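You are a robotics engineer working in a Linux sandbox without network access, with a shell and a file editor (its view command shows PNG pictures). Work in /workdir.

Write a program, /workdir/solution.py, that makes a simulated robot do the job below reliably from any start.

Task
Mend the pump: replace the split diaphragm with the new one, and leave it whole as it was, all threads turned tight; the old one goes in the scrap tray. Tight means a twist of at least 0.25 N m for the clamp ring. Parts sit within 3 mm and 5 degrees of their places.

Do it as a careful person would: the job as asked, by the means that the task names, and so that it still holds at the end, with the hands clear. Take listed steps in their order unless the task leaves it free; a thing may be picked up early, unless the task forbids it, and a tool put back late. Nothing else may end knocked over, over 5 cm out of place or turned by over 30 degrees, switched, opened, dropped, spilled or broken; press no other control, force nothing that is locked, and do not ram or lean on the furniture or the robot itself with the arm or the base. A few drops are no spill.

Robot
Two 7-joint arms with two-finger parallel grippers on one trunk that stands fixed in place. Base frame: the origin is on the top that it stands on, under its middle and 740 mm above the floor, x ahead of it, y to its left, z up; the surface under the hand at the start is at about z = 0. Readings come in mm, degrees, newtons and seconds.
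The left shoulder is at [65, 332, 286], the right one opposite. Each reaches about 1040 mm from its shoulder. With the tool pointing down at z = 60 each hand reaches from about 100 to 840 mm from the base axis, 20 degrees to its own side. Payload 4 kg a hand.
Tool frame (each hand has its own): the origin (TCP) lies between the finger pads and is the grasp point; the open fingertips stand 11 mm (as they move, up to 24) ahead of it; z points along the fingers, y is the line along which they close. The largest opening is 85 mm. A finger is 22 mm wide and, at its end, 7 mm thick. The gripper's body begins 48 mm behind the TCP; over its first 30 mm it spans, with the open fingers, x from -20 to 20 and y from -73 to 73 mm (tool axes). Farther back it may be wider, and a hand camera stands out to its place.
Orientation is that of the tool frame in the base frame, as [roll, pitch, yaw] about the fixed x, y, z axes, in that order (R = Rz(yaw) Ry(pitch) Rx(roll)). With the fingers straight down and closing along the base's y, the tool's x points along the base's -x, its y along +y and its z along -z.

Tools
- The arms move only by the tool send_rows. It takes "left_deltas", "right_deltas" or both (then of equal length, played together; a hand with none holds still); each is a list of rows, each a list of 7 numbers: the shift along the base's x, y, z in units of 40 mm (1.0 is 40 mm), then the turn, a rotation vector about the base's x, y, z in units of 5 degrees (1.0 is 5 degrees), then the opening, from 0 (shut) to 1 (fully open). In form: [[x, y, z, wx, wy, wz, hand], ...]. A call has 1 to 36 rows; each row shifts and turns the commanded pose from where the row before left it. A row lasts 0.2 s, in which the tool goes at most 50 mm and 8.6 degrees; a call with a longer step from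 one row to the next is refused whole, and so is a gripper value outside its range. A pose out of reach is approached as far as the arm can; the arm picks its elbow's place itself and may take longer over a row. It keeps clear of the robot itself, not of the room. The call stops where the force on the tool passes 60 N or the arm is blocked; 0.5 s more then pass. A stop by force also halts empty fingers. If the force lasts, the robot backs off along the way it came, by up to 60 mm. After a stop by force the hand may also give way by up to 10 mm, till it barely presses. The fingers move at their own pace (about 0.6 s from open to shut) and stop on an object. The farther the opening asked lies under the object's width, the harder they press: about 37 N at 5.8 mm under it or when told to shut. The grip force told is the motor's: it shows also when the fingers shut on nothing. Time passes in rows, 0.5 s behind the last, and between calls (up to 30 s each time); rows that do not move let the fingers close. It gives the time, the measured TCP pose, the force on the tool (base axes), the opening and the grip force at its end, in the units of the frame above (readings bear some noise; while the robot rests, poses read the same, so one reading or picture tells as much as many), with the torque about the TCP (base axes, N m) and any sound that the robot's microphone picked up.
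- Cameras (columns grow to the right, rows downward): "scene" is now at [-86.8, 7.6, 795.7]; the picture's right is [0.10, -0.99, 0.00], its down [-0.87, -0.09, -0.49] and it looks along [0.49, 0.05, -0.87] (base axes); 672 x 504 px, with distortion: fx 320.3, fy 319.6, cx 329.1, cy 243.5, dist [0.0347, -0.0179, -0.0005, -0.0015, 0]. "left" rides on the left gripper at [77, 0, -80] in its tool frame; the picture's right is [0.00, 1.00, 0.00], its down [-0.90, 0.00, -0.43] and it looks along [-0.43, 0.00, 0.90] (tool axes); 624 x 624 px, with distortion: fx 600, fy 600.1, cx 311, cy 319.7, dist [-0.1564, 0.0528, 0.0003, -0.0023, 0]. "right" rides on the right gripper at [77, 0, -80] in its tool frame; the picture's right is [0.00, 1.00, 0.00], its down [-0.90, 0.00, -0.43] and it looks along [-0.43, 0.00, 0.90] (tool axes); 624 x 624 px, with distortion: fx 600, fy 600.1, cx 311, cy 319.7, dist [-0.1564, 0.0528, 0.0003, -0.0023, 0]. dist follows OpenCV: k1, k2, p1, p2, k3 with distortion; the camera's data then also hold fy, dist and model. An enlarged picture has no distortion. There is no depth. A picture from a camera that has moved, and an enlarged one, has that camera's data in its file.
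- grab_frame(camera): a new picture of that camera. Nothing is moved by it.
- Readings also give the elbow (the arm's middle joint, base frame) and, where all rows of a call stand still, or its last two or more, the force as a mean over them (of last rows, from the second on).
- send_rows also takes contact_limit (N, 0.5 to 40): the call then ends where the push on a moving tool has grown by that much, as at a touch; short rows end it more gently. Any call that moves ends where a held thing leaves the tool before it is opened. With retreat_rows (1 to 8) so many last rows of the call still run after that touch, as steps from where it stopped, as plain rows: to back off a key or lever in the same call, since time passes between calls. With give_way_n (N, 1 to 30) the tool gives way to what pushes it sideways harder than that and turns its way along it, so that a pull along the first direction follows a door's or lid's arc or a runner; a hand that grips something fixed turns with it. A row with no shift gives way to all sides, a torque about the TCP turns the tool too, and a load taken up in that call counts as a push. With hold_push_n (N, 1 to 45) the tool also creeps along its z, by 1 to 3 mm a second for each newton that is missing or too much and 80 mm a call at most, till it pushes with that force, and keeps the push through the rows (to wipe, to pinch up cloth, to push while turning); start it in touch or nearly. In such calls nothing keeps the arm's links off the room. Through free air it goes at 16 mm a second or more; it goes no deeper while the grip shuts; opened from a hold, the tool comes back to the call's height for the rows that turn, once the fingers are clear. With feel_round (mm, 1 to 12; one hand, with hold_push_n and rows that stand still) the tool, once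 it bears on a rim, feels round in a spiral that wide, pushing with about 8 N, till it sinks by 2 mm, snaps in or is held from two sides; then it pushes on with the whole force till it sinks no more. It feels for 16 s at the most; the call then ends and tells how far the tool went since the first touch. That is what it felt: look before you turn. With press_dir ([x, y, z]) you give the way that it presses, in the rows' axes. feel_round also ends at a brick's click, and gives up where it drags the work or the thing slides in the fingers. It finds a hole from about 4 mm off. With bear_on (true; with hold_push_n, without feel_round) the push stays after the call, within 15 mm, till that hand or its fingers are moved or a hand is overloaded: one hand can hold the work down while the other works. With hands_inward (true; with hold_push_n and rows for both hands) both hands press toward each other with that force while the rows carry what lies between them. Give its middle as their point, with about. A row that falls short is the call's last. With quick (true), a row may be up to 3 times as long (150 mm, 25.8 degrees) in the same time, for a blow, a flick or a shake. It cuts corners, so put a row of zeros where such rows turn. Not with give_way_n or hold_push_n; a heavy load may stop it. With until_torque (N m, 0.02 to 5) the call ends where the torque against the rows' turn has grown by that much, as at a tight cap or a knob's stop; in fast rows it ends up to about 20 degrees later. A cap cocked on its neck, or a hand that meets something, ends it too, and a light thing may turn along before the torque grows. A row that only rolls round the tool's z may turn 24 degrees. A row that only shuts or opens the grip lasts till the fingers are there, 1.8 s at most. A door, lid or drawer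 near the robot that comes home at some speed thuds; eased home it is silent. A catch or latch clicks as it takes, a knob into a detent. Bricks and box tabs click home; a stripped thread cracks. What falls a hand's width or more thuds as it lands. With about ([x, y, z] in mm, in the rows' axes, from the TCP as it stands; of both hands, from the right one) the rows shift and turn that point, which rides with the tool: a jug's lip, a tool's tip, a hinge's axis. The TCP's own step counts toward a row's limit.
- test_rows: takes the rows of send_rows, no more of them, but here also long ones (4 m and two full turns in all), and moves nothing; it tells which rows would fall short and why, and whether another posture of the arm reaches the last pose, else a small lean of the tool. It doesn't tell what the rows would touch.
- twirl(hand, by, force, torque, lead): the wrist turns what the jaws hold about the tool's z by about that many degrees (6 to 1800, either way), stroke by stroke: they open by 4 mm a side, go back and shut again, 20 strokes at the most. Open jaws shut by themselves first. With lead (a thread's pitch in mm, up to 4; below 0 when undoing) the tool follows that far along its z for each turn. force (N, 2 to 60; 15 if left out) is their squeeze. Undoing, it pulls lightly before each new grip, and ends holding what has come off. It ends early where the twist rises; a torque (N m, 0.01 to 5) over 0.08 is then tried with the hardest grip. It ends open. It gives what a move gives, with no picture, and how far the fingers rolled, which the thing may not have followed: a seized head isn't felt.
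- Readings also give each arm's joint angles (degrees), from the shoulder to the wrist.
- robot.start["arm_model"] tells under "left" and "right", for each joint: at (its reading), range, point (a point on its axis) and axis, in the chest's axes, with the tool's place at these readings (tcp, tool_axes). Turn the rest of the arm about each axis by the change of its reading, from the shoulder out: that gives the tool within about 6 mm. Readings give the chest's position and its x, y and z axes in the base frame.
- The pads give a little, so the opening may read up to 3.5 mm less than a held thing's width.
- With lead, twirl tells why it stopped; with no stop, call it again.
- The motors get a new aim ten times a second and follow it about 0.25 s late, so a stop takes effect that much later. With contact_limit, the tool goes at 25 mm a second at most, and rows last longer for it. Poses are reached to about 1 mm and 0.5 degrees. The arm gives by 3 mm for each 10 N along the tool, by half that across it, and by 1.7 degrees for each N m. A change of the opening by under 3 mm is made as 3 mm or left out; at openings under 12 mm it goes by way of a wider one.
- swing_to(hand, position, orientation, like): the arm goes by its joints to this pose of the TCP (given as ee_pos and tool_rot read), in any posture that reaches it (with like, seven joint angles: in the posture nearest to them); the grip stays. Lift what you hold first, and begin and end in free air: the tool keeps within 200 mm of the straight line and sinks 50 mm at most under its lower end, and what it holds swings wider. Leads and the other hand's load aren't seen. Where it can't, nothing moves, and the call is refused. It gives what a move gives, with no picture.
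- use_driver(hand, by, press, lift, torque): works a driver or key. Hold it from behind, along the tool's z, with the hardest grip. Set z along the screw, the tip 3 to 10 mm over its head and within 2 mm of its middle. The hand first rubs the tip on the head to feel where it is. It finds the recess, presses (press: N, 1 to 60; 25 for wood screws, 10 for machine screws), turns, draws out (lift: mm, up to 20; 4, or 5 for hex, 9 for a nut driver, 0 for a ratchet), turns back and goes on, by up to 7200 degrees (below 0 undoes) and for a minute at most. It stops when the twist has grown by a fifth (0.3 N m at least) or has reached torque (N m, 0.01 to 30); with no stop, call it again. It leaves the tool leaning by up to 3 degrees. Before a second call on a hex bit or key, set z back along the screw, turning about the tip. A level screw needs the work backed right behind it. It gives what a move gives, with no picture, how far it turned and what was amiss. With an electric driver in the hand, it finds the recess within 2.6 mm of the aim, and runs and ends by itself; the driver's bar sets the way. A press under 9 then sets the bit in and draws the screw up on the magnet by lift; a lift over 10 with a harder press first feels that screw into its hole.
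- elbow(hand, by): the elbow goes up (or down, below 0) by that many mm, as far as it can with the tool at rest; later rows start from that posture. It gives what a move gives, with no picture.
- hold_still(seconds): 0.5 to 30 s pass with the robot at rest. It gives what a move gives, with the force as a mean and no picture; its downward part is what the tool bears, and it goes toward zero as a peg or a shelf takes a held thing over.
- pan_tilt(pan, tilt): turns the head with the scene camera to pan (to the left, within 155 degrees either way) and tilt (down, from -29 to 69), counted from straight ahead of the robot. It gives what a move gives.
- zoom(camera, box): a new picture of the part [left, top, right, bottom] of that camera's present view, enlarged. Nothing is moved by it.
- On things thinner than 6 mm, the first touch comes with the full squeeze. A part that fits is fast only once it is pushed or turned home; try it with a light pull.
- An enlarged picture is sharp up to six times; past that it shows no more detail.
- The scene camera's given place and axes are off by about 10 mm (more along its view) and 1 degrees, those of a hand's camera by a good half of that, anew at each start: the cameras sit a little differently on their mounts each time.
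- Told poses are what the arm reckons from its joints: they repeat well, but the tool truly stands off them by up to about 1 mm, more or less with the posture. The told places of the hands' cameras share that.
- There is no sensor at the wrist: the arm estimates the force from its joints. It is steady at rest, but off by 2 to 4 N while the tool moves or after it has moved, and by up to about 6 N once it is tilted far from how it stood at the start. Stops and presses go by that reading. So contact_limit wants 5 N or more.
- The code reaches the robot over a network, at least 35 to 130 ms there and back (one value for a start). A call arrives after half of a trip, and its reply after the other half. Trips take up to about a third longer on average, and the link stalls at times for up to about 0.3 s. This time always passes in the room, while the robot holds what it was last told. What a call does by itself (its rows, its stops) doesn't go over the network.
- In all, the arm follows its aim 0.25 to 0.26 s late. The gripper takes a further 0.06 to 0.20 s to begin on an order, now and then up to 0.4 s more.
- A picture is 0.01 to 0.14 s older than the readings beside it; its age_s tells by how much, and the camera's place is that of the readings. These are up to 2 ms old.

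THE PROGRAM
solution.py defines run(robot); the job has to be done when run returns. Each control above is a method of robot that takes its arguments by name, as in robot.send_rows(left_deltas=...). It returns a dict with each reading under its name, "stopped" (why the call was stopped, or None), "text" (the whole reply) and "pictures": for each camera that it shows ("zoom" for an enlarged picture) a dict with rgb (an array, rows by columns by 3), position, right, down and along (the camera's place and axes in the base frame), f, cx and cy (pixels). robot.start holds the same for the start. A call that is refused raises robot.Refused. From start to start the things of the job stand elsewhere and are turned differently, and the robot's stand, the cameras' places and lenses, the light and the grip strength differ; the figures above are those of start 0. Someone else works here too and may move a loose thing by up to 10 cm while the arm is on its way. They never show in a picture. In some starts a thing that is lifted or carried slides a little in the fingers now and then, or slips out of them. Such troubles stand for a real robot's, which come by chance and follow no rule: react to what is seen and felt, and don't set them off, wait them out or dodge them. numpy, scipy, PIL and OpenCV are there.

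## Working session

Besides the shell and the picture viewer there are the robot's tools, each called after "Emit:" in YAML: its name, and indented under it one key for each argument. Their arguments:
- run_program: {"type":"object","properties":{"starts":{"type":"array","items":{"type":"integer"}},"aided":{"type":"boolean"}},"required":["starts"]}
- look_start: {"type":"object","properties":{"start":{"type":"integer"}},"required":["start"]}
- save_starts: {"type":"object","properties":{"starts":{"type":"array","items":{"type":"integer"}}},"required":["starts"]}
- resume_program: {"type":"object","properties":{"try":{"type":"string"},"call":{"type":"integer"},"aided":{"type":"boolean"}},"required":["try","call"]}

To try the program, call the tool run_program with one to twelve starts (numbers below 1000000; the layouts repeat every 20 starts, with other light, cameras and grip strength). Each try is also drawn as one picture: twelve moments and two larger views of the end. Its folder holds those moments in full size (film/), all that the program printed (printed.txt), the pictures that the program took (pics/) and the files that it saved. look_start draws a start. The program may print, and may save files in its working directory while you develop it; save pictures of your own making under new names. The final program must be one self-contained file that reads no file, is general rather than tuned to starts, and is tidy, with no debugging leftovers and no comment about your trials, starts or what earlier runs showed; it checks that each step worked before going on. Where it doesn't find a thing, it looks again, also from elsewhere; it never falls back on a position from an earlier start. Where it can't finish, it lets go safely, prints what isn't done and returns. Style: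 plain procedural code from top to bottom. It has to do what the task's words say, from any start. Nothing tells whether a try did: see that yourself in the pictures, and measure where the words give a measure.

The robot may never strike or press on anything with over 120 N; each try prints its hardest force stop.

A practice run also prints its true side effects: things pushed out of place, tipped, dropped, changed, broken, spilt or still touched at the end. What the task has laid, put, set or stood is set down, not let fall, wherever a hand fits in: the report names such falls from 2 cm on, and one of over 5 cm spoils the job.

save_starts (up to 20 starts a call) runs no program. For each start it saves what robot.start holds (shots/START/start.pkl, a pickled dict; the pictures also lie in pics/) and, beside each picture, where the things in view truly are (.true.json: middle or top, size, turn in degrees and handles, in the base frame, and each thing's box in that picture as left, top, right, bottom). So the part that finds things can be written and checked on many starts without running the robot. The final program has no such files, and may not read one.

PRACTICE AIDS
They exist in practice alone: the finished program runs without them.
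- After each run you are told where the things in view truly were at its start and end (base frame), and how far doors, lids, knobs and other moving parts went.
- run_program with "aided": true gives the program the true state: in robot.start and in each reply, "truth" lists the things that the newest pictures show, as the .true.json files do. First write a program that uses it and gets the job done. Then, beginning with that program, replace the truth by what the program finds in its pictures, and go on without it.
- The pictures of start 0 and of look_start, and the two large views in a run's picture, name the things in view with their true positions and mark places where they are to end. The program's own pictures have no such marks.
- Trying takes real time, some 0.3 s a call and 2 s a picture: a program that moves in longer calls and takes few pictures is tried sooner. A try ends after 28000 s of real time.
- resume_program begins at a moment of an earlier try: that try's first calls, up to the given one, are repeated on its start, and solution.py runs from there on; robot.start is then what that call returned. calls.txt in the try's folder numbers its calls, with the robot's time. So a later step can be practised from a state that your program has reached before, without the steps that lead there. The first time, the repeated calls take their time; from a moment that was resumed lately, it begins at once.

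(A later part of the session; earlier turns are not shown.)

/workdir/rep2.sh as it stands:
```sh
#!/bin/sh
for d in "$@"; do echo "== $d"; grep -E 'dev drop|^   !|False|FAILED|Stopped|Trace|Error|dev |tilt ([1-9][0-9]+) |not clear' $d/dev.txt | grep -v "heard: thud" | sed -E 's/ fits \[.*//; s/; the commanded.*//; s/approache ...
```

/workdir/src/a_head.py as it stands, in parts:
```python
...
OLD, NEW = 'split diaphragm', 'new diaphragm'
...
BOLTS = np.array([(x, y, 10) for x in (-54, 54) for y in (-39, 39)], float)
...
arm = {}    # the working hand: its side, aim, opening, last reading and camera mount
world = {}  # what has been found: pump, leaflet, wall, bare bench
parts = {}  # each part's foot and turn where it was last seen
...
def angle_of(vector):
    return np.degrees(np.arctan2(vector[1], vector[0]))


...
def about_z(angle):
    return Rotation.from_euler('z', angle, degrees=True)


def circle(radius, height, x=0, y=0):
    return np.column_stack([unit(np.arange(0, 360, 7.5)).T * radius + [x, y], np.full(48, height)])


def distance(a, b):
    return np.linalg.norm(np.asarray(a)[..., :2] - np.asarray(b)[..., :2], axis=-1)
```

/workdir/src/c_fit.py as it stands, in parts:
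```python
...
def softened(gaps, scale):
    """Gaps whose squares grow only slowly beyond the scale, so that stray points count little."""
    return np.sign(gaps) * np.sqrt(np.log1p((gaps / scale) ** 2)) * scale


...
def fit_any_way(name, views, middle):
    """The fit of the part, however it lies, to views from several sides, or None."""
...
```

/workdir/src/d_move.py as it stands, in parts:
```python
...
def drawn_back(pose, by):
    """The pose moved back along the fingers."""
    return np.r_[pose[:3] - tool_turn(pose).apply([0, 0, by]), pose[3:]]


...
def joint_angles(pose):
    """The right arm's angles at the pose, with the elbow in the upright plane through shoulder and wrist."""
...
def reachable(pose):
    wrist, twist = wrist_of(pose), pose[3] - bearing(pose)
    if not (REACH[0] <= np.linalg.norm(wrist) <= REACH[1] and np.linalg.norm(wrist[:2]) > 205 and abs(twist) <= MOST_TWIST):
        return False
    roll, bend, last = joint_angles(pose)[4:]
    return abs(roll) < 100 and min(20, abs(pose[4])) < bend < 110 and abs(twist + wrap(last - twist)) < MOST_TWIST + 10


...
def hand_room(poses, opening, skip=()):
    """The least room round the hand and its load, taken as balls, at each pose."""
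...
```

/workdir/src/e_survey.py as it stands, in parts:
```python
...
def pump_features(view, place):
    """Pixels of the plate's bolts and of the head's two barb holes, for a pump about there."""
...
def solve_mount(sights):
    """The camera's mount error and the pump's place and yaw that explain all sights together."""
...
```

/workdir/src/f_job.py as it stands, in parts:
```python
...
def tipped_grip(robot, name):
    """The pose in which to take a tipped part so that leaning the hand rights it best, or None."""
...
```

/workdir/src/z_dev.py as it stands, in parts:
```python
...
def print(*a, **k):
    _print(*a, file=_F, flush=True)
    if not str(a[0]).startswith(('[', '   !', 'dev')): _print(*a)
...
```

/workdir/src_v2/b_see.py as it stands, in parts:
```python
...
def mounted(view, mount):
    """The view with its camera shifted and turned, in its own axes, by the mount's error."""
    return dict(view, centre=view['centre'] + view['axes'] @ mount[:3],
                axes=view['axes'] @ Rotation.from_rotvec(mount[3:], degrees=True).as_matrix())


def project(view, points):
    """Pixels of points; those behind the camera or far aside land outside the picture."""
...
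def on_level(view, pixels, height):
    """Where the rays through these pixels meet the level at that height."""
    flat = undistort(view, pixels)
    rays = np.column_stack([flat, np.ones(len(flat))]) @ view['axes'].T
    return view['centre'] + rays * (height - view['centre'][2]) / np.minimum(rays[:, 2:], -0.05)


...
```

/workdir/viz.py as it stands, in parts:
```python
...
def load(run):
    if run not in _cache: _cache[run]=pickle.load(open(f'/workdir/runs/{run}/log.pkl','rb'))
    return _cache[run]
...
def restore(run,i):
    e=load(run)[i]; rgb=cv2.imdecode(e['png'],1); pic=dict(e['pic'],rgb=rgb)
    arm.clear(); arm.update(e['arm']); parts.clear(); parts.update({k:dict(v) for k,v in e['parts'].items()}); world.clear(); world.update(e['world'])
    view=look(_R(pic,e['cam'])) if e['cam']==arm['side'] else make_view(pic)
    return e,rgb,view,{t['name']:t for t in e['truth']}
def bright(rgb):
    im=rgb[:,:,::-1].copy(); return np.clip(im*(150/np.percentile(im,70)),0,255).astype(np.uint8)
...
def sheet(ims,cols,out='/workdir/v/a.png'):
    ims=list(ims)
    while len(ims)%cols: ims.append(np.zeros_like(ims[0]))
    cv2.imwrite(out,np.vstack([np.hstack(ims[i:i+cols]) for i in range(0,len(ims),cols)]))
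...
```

Emit:
run_program:
  starts: [206,211,212,213,214,215,216,217,218,219,220,226]
  aided: true

```text
start 206: the program ran to its end; ended at 581 s after 397 calls; force stops 0; side effects: none; picture: runs/023_start206/film.png
truly, at the start (base frame, mm): new diaphragm middle [627.0, 425.0, 10.0], turned 64.0 degrees; pump head middle [481.0, 509.0, 123.0], turned 45.0 degrees; clamp ring middle [481.0, 509.0, 101.0], turned 45.0 degrees; scrap tray inside top [269.0, 339.0, 4.0], turned 45.0 degrees; pump leaflet middle [405.0, 688.0, 133.0], turned 48.0 degrees; scrap tray middle [269.0, 339.0, 13.0], turned 45.0 degrees
truly, at the end (base frame, mm): pump head middle [481.0, 509.0, 123.0], turned 45.0 degrees; clamp ring middle [481.0, 509.0, 101.0], turned 148.0 degrees; split diaphragm middle [268.0, 339.0, 14.0], turned 17.0 degrees; scrap tray inside top [269.0, 339.0, 4.0], turned 45.0 degrees; pump leaflet middle [405.0, 688.0, 133.0], turned 48.0 degrees; scrap tray middle [269.0, 339.0, 13.0], turned 45.0 degrees
The pump is mended.
calls 397 pics 47 clock 581.4 real 607

start 211: the program ran to its end; ended at 457 s after 311 calls; force stops 0; side effects: pump diaphragm split was dropped, not set down; picture: runs/023_start211/film.png
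truly, at the start (base frame, mm): new diaphragm middle [286.0, -243.0, 10.0], turned 57.0 degrees; pump head middle [220.0, -100.0, 123.0], turned -90.0 degrees; clamp ring middle [220.0, -100.0, 101.0], turned -90.0 degrees; scrap tray inside top [250.0, 170.0, 4.0], turned -90.0 degrees; pump leaflet middle [471.0, 3.0, 133.0], turned -77.0 degrees; scrap tray middle [250.0, 170.0, 13.0], turned -90.0 degrees
truly, at the end (base frame, mm): new diaphragm middle [286.0, -243.0, 10.0], turned 57.0 degrees; valve block middle [80.0, -150.0, 12.0], turned -53.0 degrees; pump head middle [330.0, -171.0, 23.0], turned -92.0 degrees; clamp ring middle [215.0, 55.0, 9.0], turned 71.0 degrees; split diaphragm middle [252.0, 44.0, 10.0], turned 52.0 degrees; scrap tray inside top [250.0, 170.0, 4.0], turned -90.0 degrees; scrap tray middle [250.0, 170.0, 13.0], turned -90.0 degrees; pump leaflet middle [471.0, 3.0, 133.0], turned -77.0 degrees
Stopped: the split diaphragm could not be laid in the tray. Not done: lay the split diaphragm in the scrap tray; put in the new diaphragm; put in the valve block; put in the pump head; put in the clamp ring; tighten the clamp ring.
calls 311 pics 45 clock 457.4 real 430

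start 212: the program ran to its end; ended at 597 s after 388 calls; force stops 0; side effects: none; picture: runs/023_start212/film.png
truly, at the start (base frame, mm): new diaphragm middle [216.0, -127.0, 10.0], turned 44.0 degrees; pump head middle [220.0, 0.0, 123.0], turned -90.0 degrees; clamp ring middle [220.0, 0.0, 101.0], turned -90.0 degrees; scrap tray inside top [250.0, 270.0, 4.0], turned -90.0 degrees; pump leaflet middle [494.0, -37.0, 133.0], turned -93.0 degrees; scrap tray middle [250.0, 270.0, 13.0], turned -90.0 degrees
truly, at the end (base frame, mm): pump head middle [221.0, -1.0, 123.0], turned -90.0 degrees; clamp ring middle [220.0, 0.0, 101.0], turned -4.0 degrees; split diaphragm middle [250.0, 270.0, 14.0], turned -77.0 degrees; scrap tray inside top [250.0, 271.0, 4.0], turned -90.0 degrees; pump leaflet middle [494.0, -37.0, 133.0], turned -93.0 degrees; scrap tray middle [250.0, 271.0, 13.0], turned -90.0 degrees
The pump is mended.
calls 388 pics 46 clock 597.3 real 614

start 213: the program ran to its end; ended at 892 s after 1525 calls; force stops 0; side effects: pump diaphragm split was dropped, not set down; picture: runs/023_start213/film.png
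truly, at the start (base frame, mm): new diaphragm middle [370.0, -355.0, 10.0], turned 75.0 degrees; pump head middle [368.0, -198.0, 123.0], turned -45.0 degrees; clamp ring middle [368.0, -198.0, 101.0], turned -45.0 degrees; scrap tray inside top [198.0, 14.0, 4.0], turned -45.0 degrees; pump leaflet middle [534.0, -135.0, 133.0], turned -45.0 degrees; scrap tray middle [198.0, 14.0, 13.0], turned -45.0 degrees
truly, at the end (base frame, mm): new diaphragm middle [370.0, -355.0, 10.0], turned 75.0 degrees; valve block middle [243.0, -374.0, 12.0], turned -119.0 degrees; pump head middle [370.0, -450.0, 23.0], turned -96.0 degrees; clamp ring middle [480.0, -360.0, 9.0], turned 40.0 degrees; split diaphragm middle [392.0, -153.0, 18.0], turned 0.0 degrees; scrap tray inside top [198.0, 14.0, 4.0], turned -45.0 degrees
Stopped: the split diaphragm was not found. Not done: lay the split diaphragm in the scrap tray; put in the new diaphragm; put in the valve block; put in the pump head; put in the clamp ring; tighten the clamp ring.
calls 1525 pics 102 clock 892.4 real 1184

start 214: the program ran to its end; ended at 493 s after 661 calls; force stops 0; side effects: none; picture: runs/023_start214/film.png
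truly, at the start (base frame, mm): new diaphragm middle [350.0, -284.0, 10.0], turned 42.0 degrees; pump head middle [270.0, -150.0, 123.0], turned -90.0 degrees; clamp ring middle [270.0, -150.0, 101.0], turned -90.0 degrees; scrap tray inside top [300.0, 120.0, 4.0], turned -90.0 degrees; pump leaflet middle [530.0, -26.0, 133.0], turned -96.0 degrees; scrap tray middle [300.0, 120.0, 13.0], turned -90.0 degrees
truly, at the end (base frame, mm): new diaphragm middle [410.0, -161.0, 11.0], turned -155.0 degrees; valve block middle [75.0, -208.0, 12.0], turned 170.0 degrees; pump head middle [30.0, -242.0, 18.0], turned -56.0 degrees; clamp ring middle [153.0, -166.0, 9.0], turned -148.0 degrees; split diaphragm middle [301.0, 121.0, 14.0], turned -73.0 degrees; scrap tray inside top [300.0, 120.0, 4.0], turned -90.0 degrees; pump leaflet middle [530.0, -26.0, 133.0], turned -96.0 degrees; scrap tray middle [300.0, 120.0, 13.0], turned -90.0 degrees; fuse block middle [325.0, 688.0, 9.0], turned -90.0 degrees
Stopped: the new diaphragm is out of reach. Not done: put in the new diaphragm; put in the valve block; put in the pump head; put in the clamp ring; tighten the clamp ring.
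calls 661 pics 70 clock 493.1 real 589

start 215: the program ran to its end; ended at 576 s after 374 calls; force stops 0; side effects: none; picture: runs/023_start215/film.png
truly, at the start (base frame, mm): new diaphragm middle [266.0, -322.0, 10.0], turned 105.0 degrees; pump head middle [368.0, -269.0, 123.0], turned -45.0 degrees; clamp ring middle [368.0, -269.0, 101.0], turned -45.0 degrees; scrap tray inside top [198.0, -57.0, 4.0], turned -45.0 degrees; pump leaflet middle [535.0, -168.0, 133.0], turned -58.0 degrees
truly, at the end (base frame, mm): pump head middle [368.0, -269.0, 123.0], turned -45.0 degrees; clamp ring middle [368.0, -269.0, 101.0], turned 68.0 degrees; split diaphragm middle [200.0, -57.0, 14.0], turned -25.0 degrees; scrap tray inside top [198.0, -57.0, 4.0], turned -45.0 degrees; pump leaflet middle [535.0, -168.0, 133.0], turned -58.0 degrees; scrap tray middle [198.0, -57.0, 13.0], turned -45.0 degrees
The pump is mended.
calls 374 pics 48 clock 575.8 real 588

start 216: the program ran to its end; ended at 664 s after 417 calls; force stops 0; side effects: none; picture: runs/023_start216/film.png
truly, at the start (base frame, mm): new diaphragm middle [430.0, -425.0, 10.0], turned -30.0 degrees; pump head middle [438.0, -269.0, 123.0], turned -45.0 degrees; clamp ring middle [438.0, -269.0, 101.0], turned -45.0 degrees; scrap tray inside top [269.0, -57.0, 4.0], turned -45.0 degrees; pump leaflet middle [574.0, -53.0, 133.0], turned -43.0 degrees; scrap tray middle [269.0, -57.0, 13.0], turned -45.0 degrees
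truly, at the end (base frame, mm): pump head middle [438.0, -269.0, 123.0], turned -45.0 degrees; clamp ring middle [438.0, -269.0, 101.0], turned 64.0 degrees; split diaphragm middle [269.0, -58.0, 14.0], turned 52.0 degrees; scrap tray inside top [269.0, -57.0, 4.0], turned -45.0 degrees; pump leaflet middle [574.0, -53.0, 133.0], turned -43.0 degrees; scrap tray middle [269.0, -57.0, 13.0], turned -45.0 degrees
The pump is mended.
calls 417 pics 52 clock 664.0 real 678

start 217: the program ran to its end; ended at 713 s after 469 calls; force stops 0; side effects: none; picture: runs/023_start217/film.png
truly, at the start (base frame, mm): new diaphragm middle [274.0, -25.0, 10.0], turned 134.0 degrees; pump head middle [270.0, -150.0, 123.0], turned -90.0 degrees; clamp ring middle [270.0, -150.0, 101.0], turned -90.0 degrees; scrap tray inside top [300.0, 120.0, 4.0], turned -90.0 degrees; pump leaflet middle [544.0, -43.0, 133.0], turned -89.0 degrees; scrap tray middle [300.0, 120.0, 13.0], turned -90.0 degrees
truly, at the end (base frame, mm): pump head middle [270.0, -151.0, 123.0], turned -90.0 degrees; clamp ring middle [270.0, -150.0, 101.0], turned 149.0 degrees; split diaphragm middle [299.0, 119.0, 14.0], turned -71.0 degrees; scrap tray inside top [300.0, 120.0, 4.0], turned -90.0 degrees; pump leaflet middle [544.0, -43.0, 133.0], turned -89.0 degrees; scrap tray middle [300.0, 120.0, 13.0], turned -90.0 degrees
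The pump is mended.
calls 469 pics 49 clock 713.3 real 736

start 218: the program ran to its end; ended at 518 s after 334 calls; force stops 0; side effects: none; picture: runs/023_start218/film.png
truly, at the start (base frame, mm): new diaphragm middle [421.0, -221.0, 10.0], turned 50.0 degrees; pump head middle [332.0, -163.0, 123.0], turned -45.0 degrees; clamp ring middle [332.0, -163.0, 101.0], turned -45.0 degrees; scrap tray inside top [163.0, 49.0, 4.0], turned -45.0 degrees; pump leaflet middle [552.0, -65.0, 133.0], turned -49.0 degrees
truly, at the end (base frame, mm): new diaphragm middle [332.0, -162.0, 98.0], turned -112.0 degrees; pump head middle [332.0, -163.0, 123.0], turned -45.0 degrees; clamp ring middle [332.0, -163.0, 101.0], turned 75.0 degrees; split diaphragm middle [162.0, 51.0, 14.0], turned 1.0 degrees; scrap tray inside top [160.0, 52.0, 4.0], turned -43.0 degrees; pump leaflet middle [552.0, -65.0, 133.0], turned -49.0 degrees; scrap tray middle [160.0, 52.0, 13.0], turned -43.0 degrees
The pump is mended.
calls 334 pics 44 clock 518.2 real 548

start 219: the program ran to its end; ended at 381 s after 258 calls; force stops 0; side effects: none; picture: runs/023_start219/film.png
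truly, at the start (base frame, mm): new diaphragm middle [336.0, -155.0, 10.0], turned -42.0 degrees; pump head middle [220.0, -100.0, 123.0], turned -90.0 degrees; clamp ring middle [220.0, -100.0, 101.0], turned -90.0 degrees; scrap tray inside top [250.0, 170.0, 4.0], turned -90.0 degrees; pump leaflet middle [500.0, 18.0, 133.0], turned -92.0 degrees; scrap tray middle [250.0, 170.0, 13.0], turned -90.0 degrees
truly, at the end (base frame, mm): new diaphragm middle [220.0, -99.0, 98.0], turned -13.0 degrees; pump head middle [221.0, -99.0, 123.0], turned 90.0 degrees; clamp ring middle [149.0, -301.0, 9.0], turned 159.0 degrees; split diaphragm middle [252.0, 171.0, 14.0], turned -80.0 degrees; scrap tray inside top [250.0, 170.0, 4.0], turned -90.0 degrees; pump leaflet middle [500.0, 18.0, 133.0], turned -92.0 degrees; fuse block middle [275.0, 738.0, 9.0], turned -90.0 degrees
Stopped: the clamp ring is out of reach. Not done: put in the clamp ring; tighten the clamp ring.
calls 258 pics 35 clock 380.6 real 384

start 220: the program ran to its end; ended at 643 s after 408 calls; force stops 0; side effects: none; picture: runs/023_start220/film.png
truly, at the start (base frame, mm): new diaphragm middle [320.0, -156.0, 10.0], turned -177.0 degrees; pump head middle [320.0, 100.0, 123.0], turned -90.0 degrees; clamp ring middle [320.0, 100.0, 101.0], turned -90.0 degrees; scrap tray inside top [350.0, 370.0, 4.0], turned -90.0 degrees; pump leaflet middle [517.0, 11.0, 133.0], turned -106.0 degrees; scrap tray middle [350.0, 370.0, 13.0], turned -90.0 degrees
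truly, at the end (base frame, mm): pump head middle [320.0, 100.0, 123.0], turned -91.0 degrees; clamp ring middle [320.0, 100.0, 101.0], turned -133.0 degrees; split diaphragm middle [351.0, 370.0, 14.0], turned -37.0 degrees; scrap tray inside top [350.0, 370.0, 4.0], turned -90.0 degrees; pump leaflet middle [517.0, 11.0, 133.0], turned -106.0 degrees; scrap tray middle [350.0, 370.0, 13.0], turned -90.0 degrees
The pump is mended.
calls 408 pics 48 clock 642.7 real 654

start 226: the program ran to its end; ended at 495 s after 324 calls; force stops 0; side effects: none; picture: runs/023_start226/film.png
truly, at the start (base frame, mm): new diaphragm middle [627.0, 426.0, 10.0], turned 64.0 degrees; pump head middle [481.0, 509.0, 123.0], turned 45.0 degrees; clamp ring middle [481.0, 509.0, 101.0], turned 45.0 degrees; scrap tray inside top [269.0, 339.0, 4.0], turned 45.0 degrees; pump leaflet middle [405.0, 689.0, 133.0], turned 48.0 degrees; scrap tray middle [269.0, 339.0, 13.0], turned 45.0 degrees
truly, at the end (base frame, mm): pump head middle [481.0, 509.0, 123.0], turned 45.0 degrees; clamp ring middle [481.0, 509.0, 101.0], turned 150.0 degrees; split diaphragm middle [269.0, 339.0, 14.0], turned -121.0 degrees; scrap tray inside top [269.0, 339.0, 4.0], turned 45.0 degrees; pump leaflet middle [405.0, 689.0, 133.0], turned 48.0 degrees; scrap tray middle [269.0, 339.0, 13.0], turned 45.0 degrees
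The pump is mended.
calls 324 pics 41 clock 495.4 real 522
```

```bash
cd /workdir && ./rep2.sh runs/023_start{211,213,214,219} | uniq | awk 'NR<=75'; grep -h "park" runs/023_start{211,214,219}/dev.txt | cut -c1-70; grep -h "dev drop" runs/023*/dev.txt | wc -l
```

```text
== runs/023_start211
[dev drop] split diaphragm carry 3 170.3 148.29781684817308
[128|13] travel False [256.3 163.9 140. -71.3 0. ] from [240.3 46.5 170. -77.1 0. ]
[128|13] look_closely scrap tray FAILED
[157|20] locate split diaphragm [258.5 45.8 16.6] tilt 134 fit 0.94 m0.0 | err [ 0.4 0.1 -1.4] T tilt 134 z -15.0
[164|20] grasp split diaphragm False aim [ 230.3 28.2 88.7 -148. 24. ] gap 59.2 0.0
[181|24] locate split diaphragm [258.5 47.1 17. ] tilt 134 fit 0.94 m0.0 | err [ 0.4 -0.7 0.1] T tilt 134 z -15.0
[188|24] grasp split diaphragm False aim [ 248.5 40.9 92.4 -148.5 8. ] gap 59.2 0.0
[205|28] locate split diaphragm [258.5 47. 16.8] tilt 134 fit 0.94 m0.0 | err [ 0.4 -0.8 -0.2] T tilt 134 z -15.0
[212|28] grasp split diaphragm False aim [ 266.5 51.9 90.6 -148.5 -8. ] gap 59.2 0.0
[229|32] locate split diaphragm [258.8 46.9 16.9] tilt 134 fit 0.94 m0.0 | err [ 0.6 -0.8 -0.1] T tilt 134 z -15.0
[236|32] grasp split diaphragm False aim [239.3 35. 91.9 31.5 -16. ] gap 59.2 0.0
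[253|36] locate split diaphragm [258.6 47. 16.5] tilt 134 fit 0.94 m0.0 | err [ 0.5 -0.7 -0.5] T tilt 134 z -15.0
[260|36] grasp split diaphragm False aim [257.7 46.5 92. 31.8 0. ] gap 59.2 0.0
[277|40] locate split diaphragm [258.7 47.1 16.5] tilt 134 fit 0.95 m0.0 | err [ 0.6 -0.7 -0.4] T tilt 134 z -15.0
[284|40] grasp split diaphragm False aim [ 230.4 29.5 89. -148.3 24. ] gap 59.2 0.1
[301|44] locate split diaphragm [258.7 47. 16.4] tilt 134 fit 0.93 m0.0 | err [ 0.6 -0.8 -0.5] T tilt 134 z -15.0
[308|44] grasp split diaphragm False aim [ 248.5 40.8 92.5 -148.3 8. ] gap 59.2 0.2
Stopped: the split diaphragm could not be laid in the tray. Not done: lay the split diaphragm in the scrap tray; put in the new diaphragm; put in the 
== runs/023_start213
[dev drop] valve block pump [ 356.7 -208.9 155.5 -56.2 0. ] False
 ! 205 send_rows ["right hand out of reach, : row 1 (row 1: the arm would meet the robot's body; short by 3.0 mm and 0.0 degrees)"]
[240|16] look_from_all_sides valve block False
[240|16] look_closely valve block FAILED
[dev drop] split diaphragm pump [ 371.3 -164.8 146. 35.9 0. ] False
[289|26] look_from_all_sides split diaphragm False
[289|26] look_closely split diaphragm FAILED
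[315|33] look_from_all_sides split diaphragm False
[315|33] look_closely split diaphragm FAILED
[342|40] look_from_all_sides split diaphragm False
[342|40] look_closely split diaphragm FAILED
[352|43] look_closely split diaphragm FAILED
[534|45] look_closely split diaphragm FAILED
[563|53] look_from_all_sides split diaphragm False
[563|53] look_closely split diaphragm FAILED
[591|60] look_from_all_sides split diaphragm False
[591|60] look_closely split diaphragm FAILED
[621|68] look_from_all_sides split diaphragm False
[621|68] look_closely split diaphragm FAILED
[645|74] look_from_all_sides split diaphragm False
[645|74] look_closely split diaphragm FAILED
[753|77] look_closely split diaphragm FAILED
[865|81] look_closely split diaphragm FAILED
 ! 1017 send_rows ['right hand out of reach, : row 12 (row 12: joint 6, 7 at its end (1 is at the shoulder); short by 1.0 mm and 6.0 degre']
[1017|88] travel False [-168.2 -360.7 250. -173. 0. ] from [-170. -331.9 250. -98.6 0. ]
[1087|93] look_from_all_sides split diaphragm False
[1087|93] look_closely split diaphragm FAILED
[1252|95] look_closely split diaphragm FAILED
[1412|96] look_closely split diaphragm FAILED
 ! 1496 send_rows ['right hand out of reach, : row 9 (row 9: joint 1, 6 at its end (1 is at the shoulder); short by 5.0 mm and 1.0 degrees']
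[1496|99] travel False [-170. -170. 250. 145.4 0. ] from [ -94.9 -469.9 250. -137.3 0. ]
Stopped: the split diaphragm was not found. Not done: lay the split diaphragm in the scrap tray; put in the new diaphragm; put in the valve block; put
== runs/023_start214
[dev drop] clamp ring pump [ 221.7 -161.7 182. 129.6 0. ] False
[88|12] locate clamp ring [ 222.3 -170.5 16.1] tilt 34 fit 0.95 m0.0 | err [-0.3 -0.3 0.6] T tilt 34 z -7.0
[dev drop] pump head pump [ 267.4 -161.3 158. 36.2 0. ] False
[133|19] locate pump head [ 57.3 -235.9 31.5] tilt 127 fit 0.94 m0.0 | err [-0.2 -0.2 -0.2] T tilt 127 z -15.0
[dev drop] valve block pump [ 259.7 -155.2 155.5 143.2 0. ] False
[160|23] look_closely valve block FAILED
[185|30] look_from_all_sides valve block False
[185|30] look_closely valve block FAILED
[206|36] look_from_all_sides valve block False
[206|36] look_closely valve block FAILED
[228|43] look_closely valve block FAILED
[249|49] look_from_all_sides valve block False
[249|49] look_closely valve block FAILED
[450|52] look_closely valve block FAILED
[575|54] look_closely valve block FAILED
[595|59] locate valve block [ 224. -175.9 164.8] tilt 142 fit 0.94 m0.1 | err [155.2 35.6 143.8] T tilt 180 z 0.0
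[dev drop] new diaphragm pump [ 301. -154.1 146. 32.3 0. ] False
[658|69] locate new diaphragm [ 406.6 -155.6 17.3] tilt 134 fit 0.93 m0.0 | err [-0.3 -1.1 -0.7] T tilt 134 z -11.0
Stopped: the new diaphragm is out of reach. Not done: put in the new diaphragm; put in the valve block; put in the pump head; put in the clamp ring; t
== runs/023_start219
[dev drop] clamp ring pump [ 220.7 -158.9 182. 99.7 0. ] False
[dev drop] pump head pump [205.4 -60.6 158. 158.5 0. ] False
[4|-1] park right [ 255.9 -522.9  390.  -180.     0. ] j [ -29.1   -6.
[2|-1] park left [255.9 522.9 390.  -90.    0. ] j [-16.4  -6.7  24.8 
[2|-1] park left [255.9 522.9 390.  -90.    0. ] j [-15.4  -6.8  25.4 
25
```

```bash
cd /workdir && cat > t14.py <<'EOF'
from viz import *
ims=[]
for a in sys.argv[1:]:
    run,idx,n=a.split(':'); n=globals()[n]
    for i in map(int,idx.split(',')):
        e,rgb,view,T=restore(run,i); im=bright(rgb)
        c,_=cv2.findContours(view['masks'][n].astype(np.uint8),cv2.RETR_LIST,cv2.CHAIN_APPROX_NONE); cv2.drawContours(im,c,-1,(255,0,255),2)
        if n in parts: cv2.circle(im,tuple(project(view,parts[n]['foot']).astype(int)),6,(0,255,255),-1)
        im=cv2.resize(im,(300,300),interpolation=cv2.INTER_AREA); cv2.putText(im,f"{run[-3:]}:{i} {e['stack'][-5][:14]}",(4,14),0,0.45,(0,0,255),1); ims.append(im)
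sheet(ims,4)
EOF
python3 t14.py 023_start213:22,23,24,25,26,13,14,15:OLD 023_start214:56,57,58,59:BLOCK
```

```text
(no output)
```

View /workdir/v/a.png

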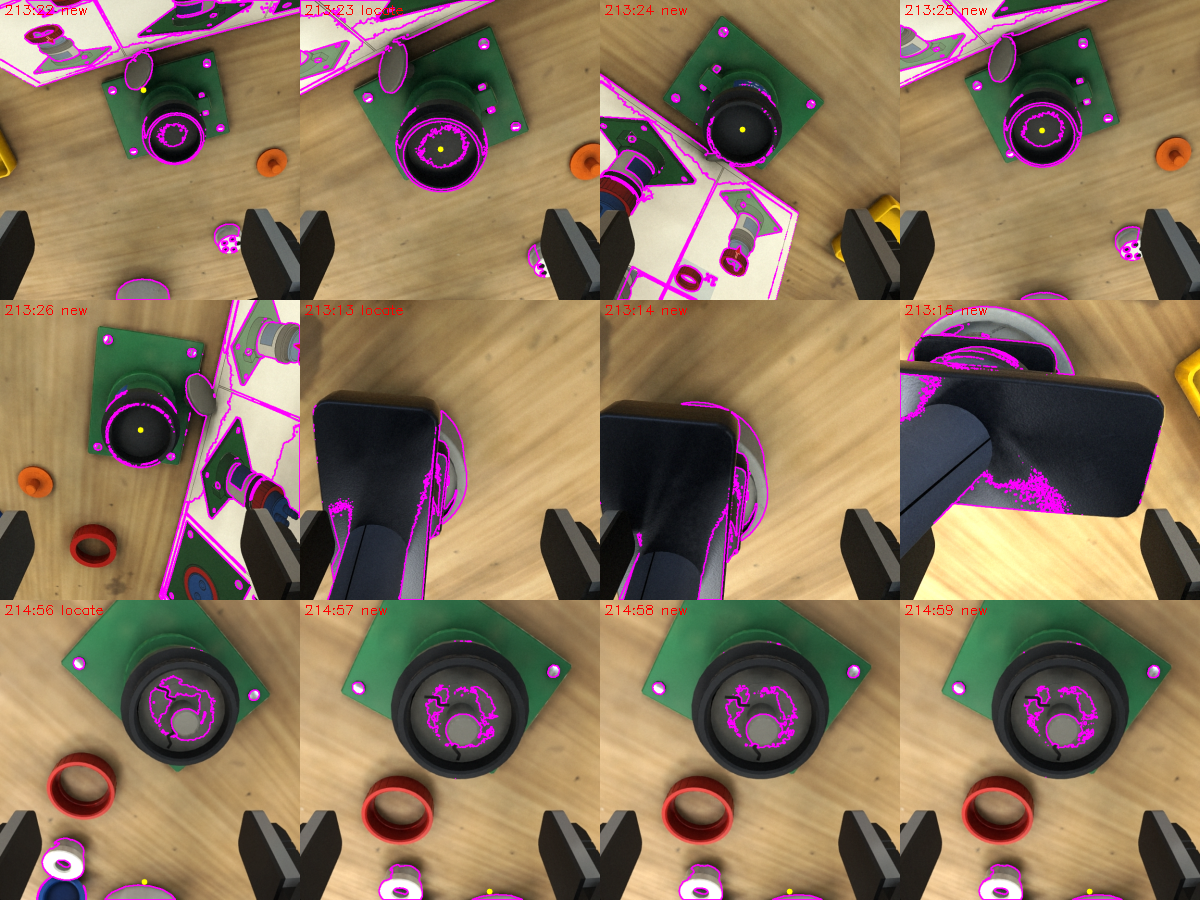

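```bash
cd /workdir && tail -12 runs/023_start214/dev.txt | cut -c1-140; python3 - <<'EOF'
from viz import *
import viz
e,rgb,view,T=restore('023_start214',69)
print(arm['side'],world['leaflet'],world['pump'])
vs=[restore('023_start214',i)[2] for i in (67,68,69)]
f=fit_any_way(NEW,vs,np.array(T[NEW]['centre'],float)); parts[NEW]=f
print(f['foot'],angle_of(f['turn'].apply([0,0,1])))
def ez(robot,poses,opening,skip=(),cost=None,back=60,least_room=0):
    for p in poses: print(p,reachable(p),reachable(drawn_back(p,60)),hand_room([p,drawn_back(p,30)],opening,skip).min().round(0),joint_angles(p)[4:])
tipped_grip.__globals__['easiest']=ez
tipped_grip(None,NEW)
EOF
python3 - <<'EOF'
from viz import *
import glob
for d in sorted(glob.glob('runs/023*')):
    run=d.split('/')[1]; S=[]
    for i,e in enumerate(load(run)[:12]):
        if 'measure_pump' in e['stack']:
            e,rgb,view,T=restore(run,i); s=pump_features(view,world['pump'])
            if s: S.append(s)
    full,_=solve_mount(S)
    def misfit(v,scale):
        t=[v[:6]*[0.03,0.03,0.03,0.3,0.3,0.3]]; b=about_z(v[8]).apply(BOLTS)+np.r_[v[6:8],0]
        for s in S:
            for q in on_level(mounted(s['view'],v[:6]),s['bolts'],10) if len(s['bolts']) else []: t.append(softened((q-b[distance(b,q).argmin()])[:2],scale))
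        return np.concatenate(t)
    v=np.r_[np.zeros(6),full[6:]+1]
    for sc in (10,2,.5): v=least_squares(misfit,v,args=(sc,)).x
    p=view['centre']+view['axes']@[0,10,115]
    print(run,[len(s['bolts']) for s in S],(v-full)[6:],'err at 115mm',(project(mounted(view,v[:6]),p)-project(mounted(view,full[:6]),p))*115/600,'z',round(v[2]-full[2],1))
    load.__globals__['_cache'].clear()
EOF
```

```text
[603|60] grasp split diaphragm True aim [ 271.5 -148.2  120.4   45.    10. ] gap 9.6 35.9
[608|61] locate scrap tray [300.7 119.3   0. ] tilt 0 fit 0.77 m0.0 | err [ 0.7 -0.7  0. ] spin -0.4 T tilt 0 z 0.0 yaw -90.0
[612|61] lower split diaphragm True foot [ 31.7 270.1   6.4] F [ 1.6 -0.1  1.5] at [ 0.  -0.4]
[614|61] set_down True pose [300.3 118.5  38.3  62.4   2.2] j [57.  41.9 -7.9 87.5  6.7 53.3 -4.8] model [62.4 46.4  0.  90.3 -0.  45.5  0. 
[619|62] locate split diaphragm [301.  118.6   4. ] tilt 0 fit 0.99 m0.0 | err [-0.  -2.4 -0. ] spin 0.0 T tilt 0 z 4.0 yaw -73.0
[627|64] locate new diaphragm [ 349.5 -284.1    0. ] tilt 0 fit 1.00 m0.0 | err [-0.5 -0.1  0. ] spin 0.0 T tilt 0 z 0.0 yaw 42.0
[631|64] grasp new diaphragm True aim [ 349.5 -284.1   32.     3.3    0. ] gap 10.0 35.7
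[dev drop] new diaphragm pump [ 301.  -154.1  146.    32.3    0. ] False
[658|69] look_from_all_sides new diaphragm True fits [(0.86, 0.0, 46), (0.86, 0.0, 46), (0.32, 0.0, 117), (0.93, 0.0, 134), (0.93, 0.0, 134)
[658|69] locate new diaphragm [ 406.6 -155.6   17.3] tilt 134 fit 0.93 m0.0 | err [-0.3 -1.1 -0.7] spin 0.0 T tilt 134 z -11.0 yaw -155.0
Stopped: the new diaphragm is out of reach. Not done: put in the new diaphragm; put in the valve block; put in the pump head; put in the cla
calls 661 pics 70 clock 493.1 real 589
right [436.2 -16.5 262.6] [ 269.6 -150.1]
[ 406.6 -155.6   17.3] -64.14673472655706
[ 410.1 -162.8   28.3  -64.1   32. ] True True -42.0 [ 43.8  44.9 -29.4]
[ 409.4 -161.3   28.5  -64.1   24. ] True True -37.0 [ 39.4  37.7 -37.8]
[ 408.6 -159.8   28.7  -64.1   16. ] True True -34.0 [ 31.3  31.2 -50.3]
[ 407.8 -158.2   29.1  -64.1    8. ] True True -34.0 [ 18.   26.6 -68.4]
[ 407.1 -156.6   29.2  -64.1    0. ] True True -33.0 [ -0.   25.  -91.3]
[ 406.3 -154.9   29.1  -64.1   -8. ] True True -33.0 [ -17.6   27.2 -113.7]
[ 405.5 -153.3   28.7  -64.1  -16. ] True True -33.0 [ -30.1   32.2 -130.9]
[ 404.7 -151.8   28.5  -64.1  -24. ] True True -33.0 [ -37.5   38.8 -142.6]
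[ 404.  -150.4   28.3  -64.1  -32. ] True True -33.0 [ -41.7   46.2 -150.5]
[ 403.4 -149.    27.7  -64.1  -40. ] False True -33.0 [ -44.    53.7 -156. ]
[ 402.8 -147.9   26.6  -64.1  -48. ] False False -32.0 [ -45.4   61.3 -159.9]
[ 402.4 -146.9   25.   -64.1  -56. ] False False -33.0 [ -46.2   68.9 -162.7]
[ 404.  -150.4   28.3  115.9   32. ] True True -33.0 [-41.7  46.2  29.5]
[ 404.7 -151.8   28.5  115.9   24. ] True True -33.0 [-37.5  38.8  37.4]
[ 405.5 -153.3   28.7  115.9   16. ] True True -33.0 [-30.1  32.2  49.1]
[ 406.3 -154.9   29.1  115.9    8. ] True True -33.0 [-17.6  27.2  66.3]
[ 407.1 -156.6   29.2  115.9    0. ] True True -33.0 [ 0.  25.  88.7]
[ 407.8 -158.2   29.1  115.9   -8. ] True True -34.0 [ 18.   26.6 111.6]
[ 408.6 -159.8   28.7  115.9  -16. ] True True -34.0 [ 31.3  31.2 129.7]
[ 409.4 -161.3   28.5  115.9  -24. ] True True -37.0 [ 39.4  37.7 142.2]
[ 410.1 -162.8   28.3  115.9  -32. ] True True -42.0 [ 43.8  44.9 150.6]
[ 410.7 -164.1   27.7  115.9  -40. ] False True -48.0 [ 46.2  52.4 156.5]
[ 411.3 -165.2   26.6  115.9  -48. ] False False -55.0 [ 47.4  59.9 160.6]
[ 411.8 -166.3   25.   115.9  -56. ] False False -62.0 [ 48.2  67.3 163.6]
023_start206 [4, 4, 4, 2, 4, 3] [ 0.  -0.1  0. ] err at 115mm [-0.4  0.4] z -0.4
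023_start211 [3, 3, 2, 5, 2, 4, 3] [-0.1 -0.1  0. ] err at 115mm [ 0.1 -0.3] z -0.2
023_start212 [4, 3, 2, 3, 3, 3, 3] [-0.   0.2  0. ] err at 115mm [ 0.8 -0.3] z 0.1
023_start213 [6, 3, 3, 2, 3, 3] [-0.  -0.1  0.1] err at 115mm [-0.1 -0.9] z 0.0
023_start214 [5, 3, 3, 2, 5, 3, 3] [-0.1  0.   0.1] err at 115mm [0.2 0. ] z -0.2
023_start215 [4, 2, 3, 3, 3, 3] [-0.1 -0.1  0.1] err at 115mm [ 0.3 -0. ] z -0.3
023_start216 [5, 2, 2, 3, 3] [-0.1 -0.1  0.1] err at 115mm [ 0.  -1.4] z 0.3
023_start217 [3, 3, 3, 2, 3, 3] [-0.1 -0.1 -0. ] err at 115mm [-0.2 -0.5] z 0.1
023_start218 [2, 3, 2, 4, 3, 2] [ 0.1 -0.  -0. ] err at 115mm [ 0.2 -0.7] z 0.1
023_start219 [2, 3, 3, 4, 3, 3, 3] [ 0.   0.  -0.1] err at 115mm [-0.7 -0.1] z 0.2
023_start220 [1, 3, 4, 5, 5, 5, 3] [-0.1  0.1  0.1] err at 115mm [ 0.  -0.1] z -0.2
023_start226 [3, 4, 2, 3, 2, 3, 4] [ 0.1 -0.   0.1] err at 115mm [ 0.4 -0.2] z -0.1
```

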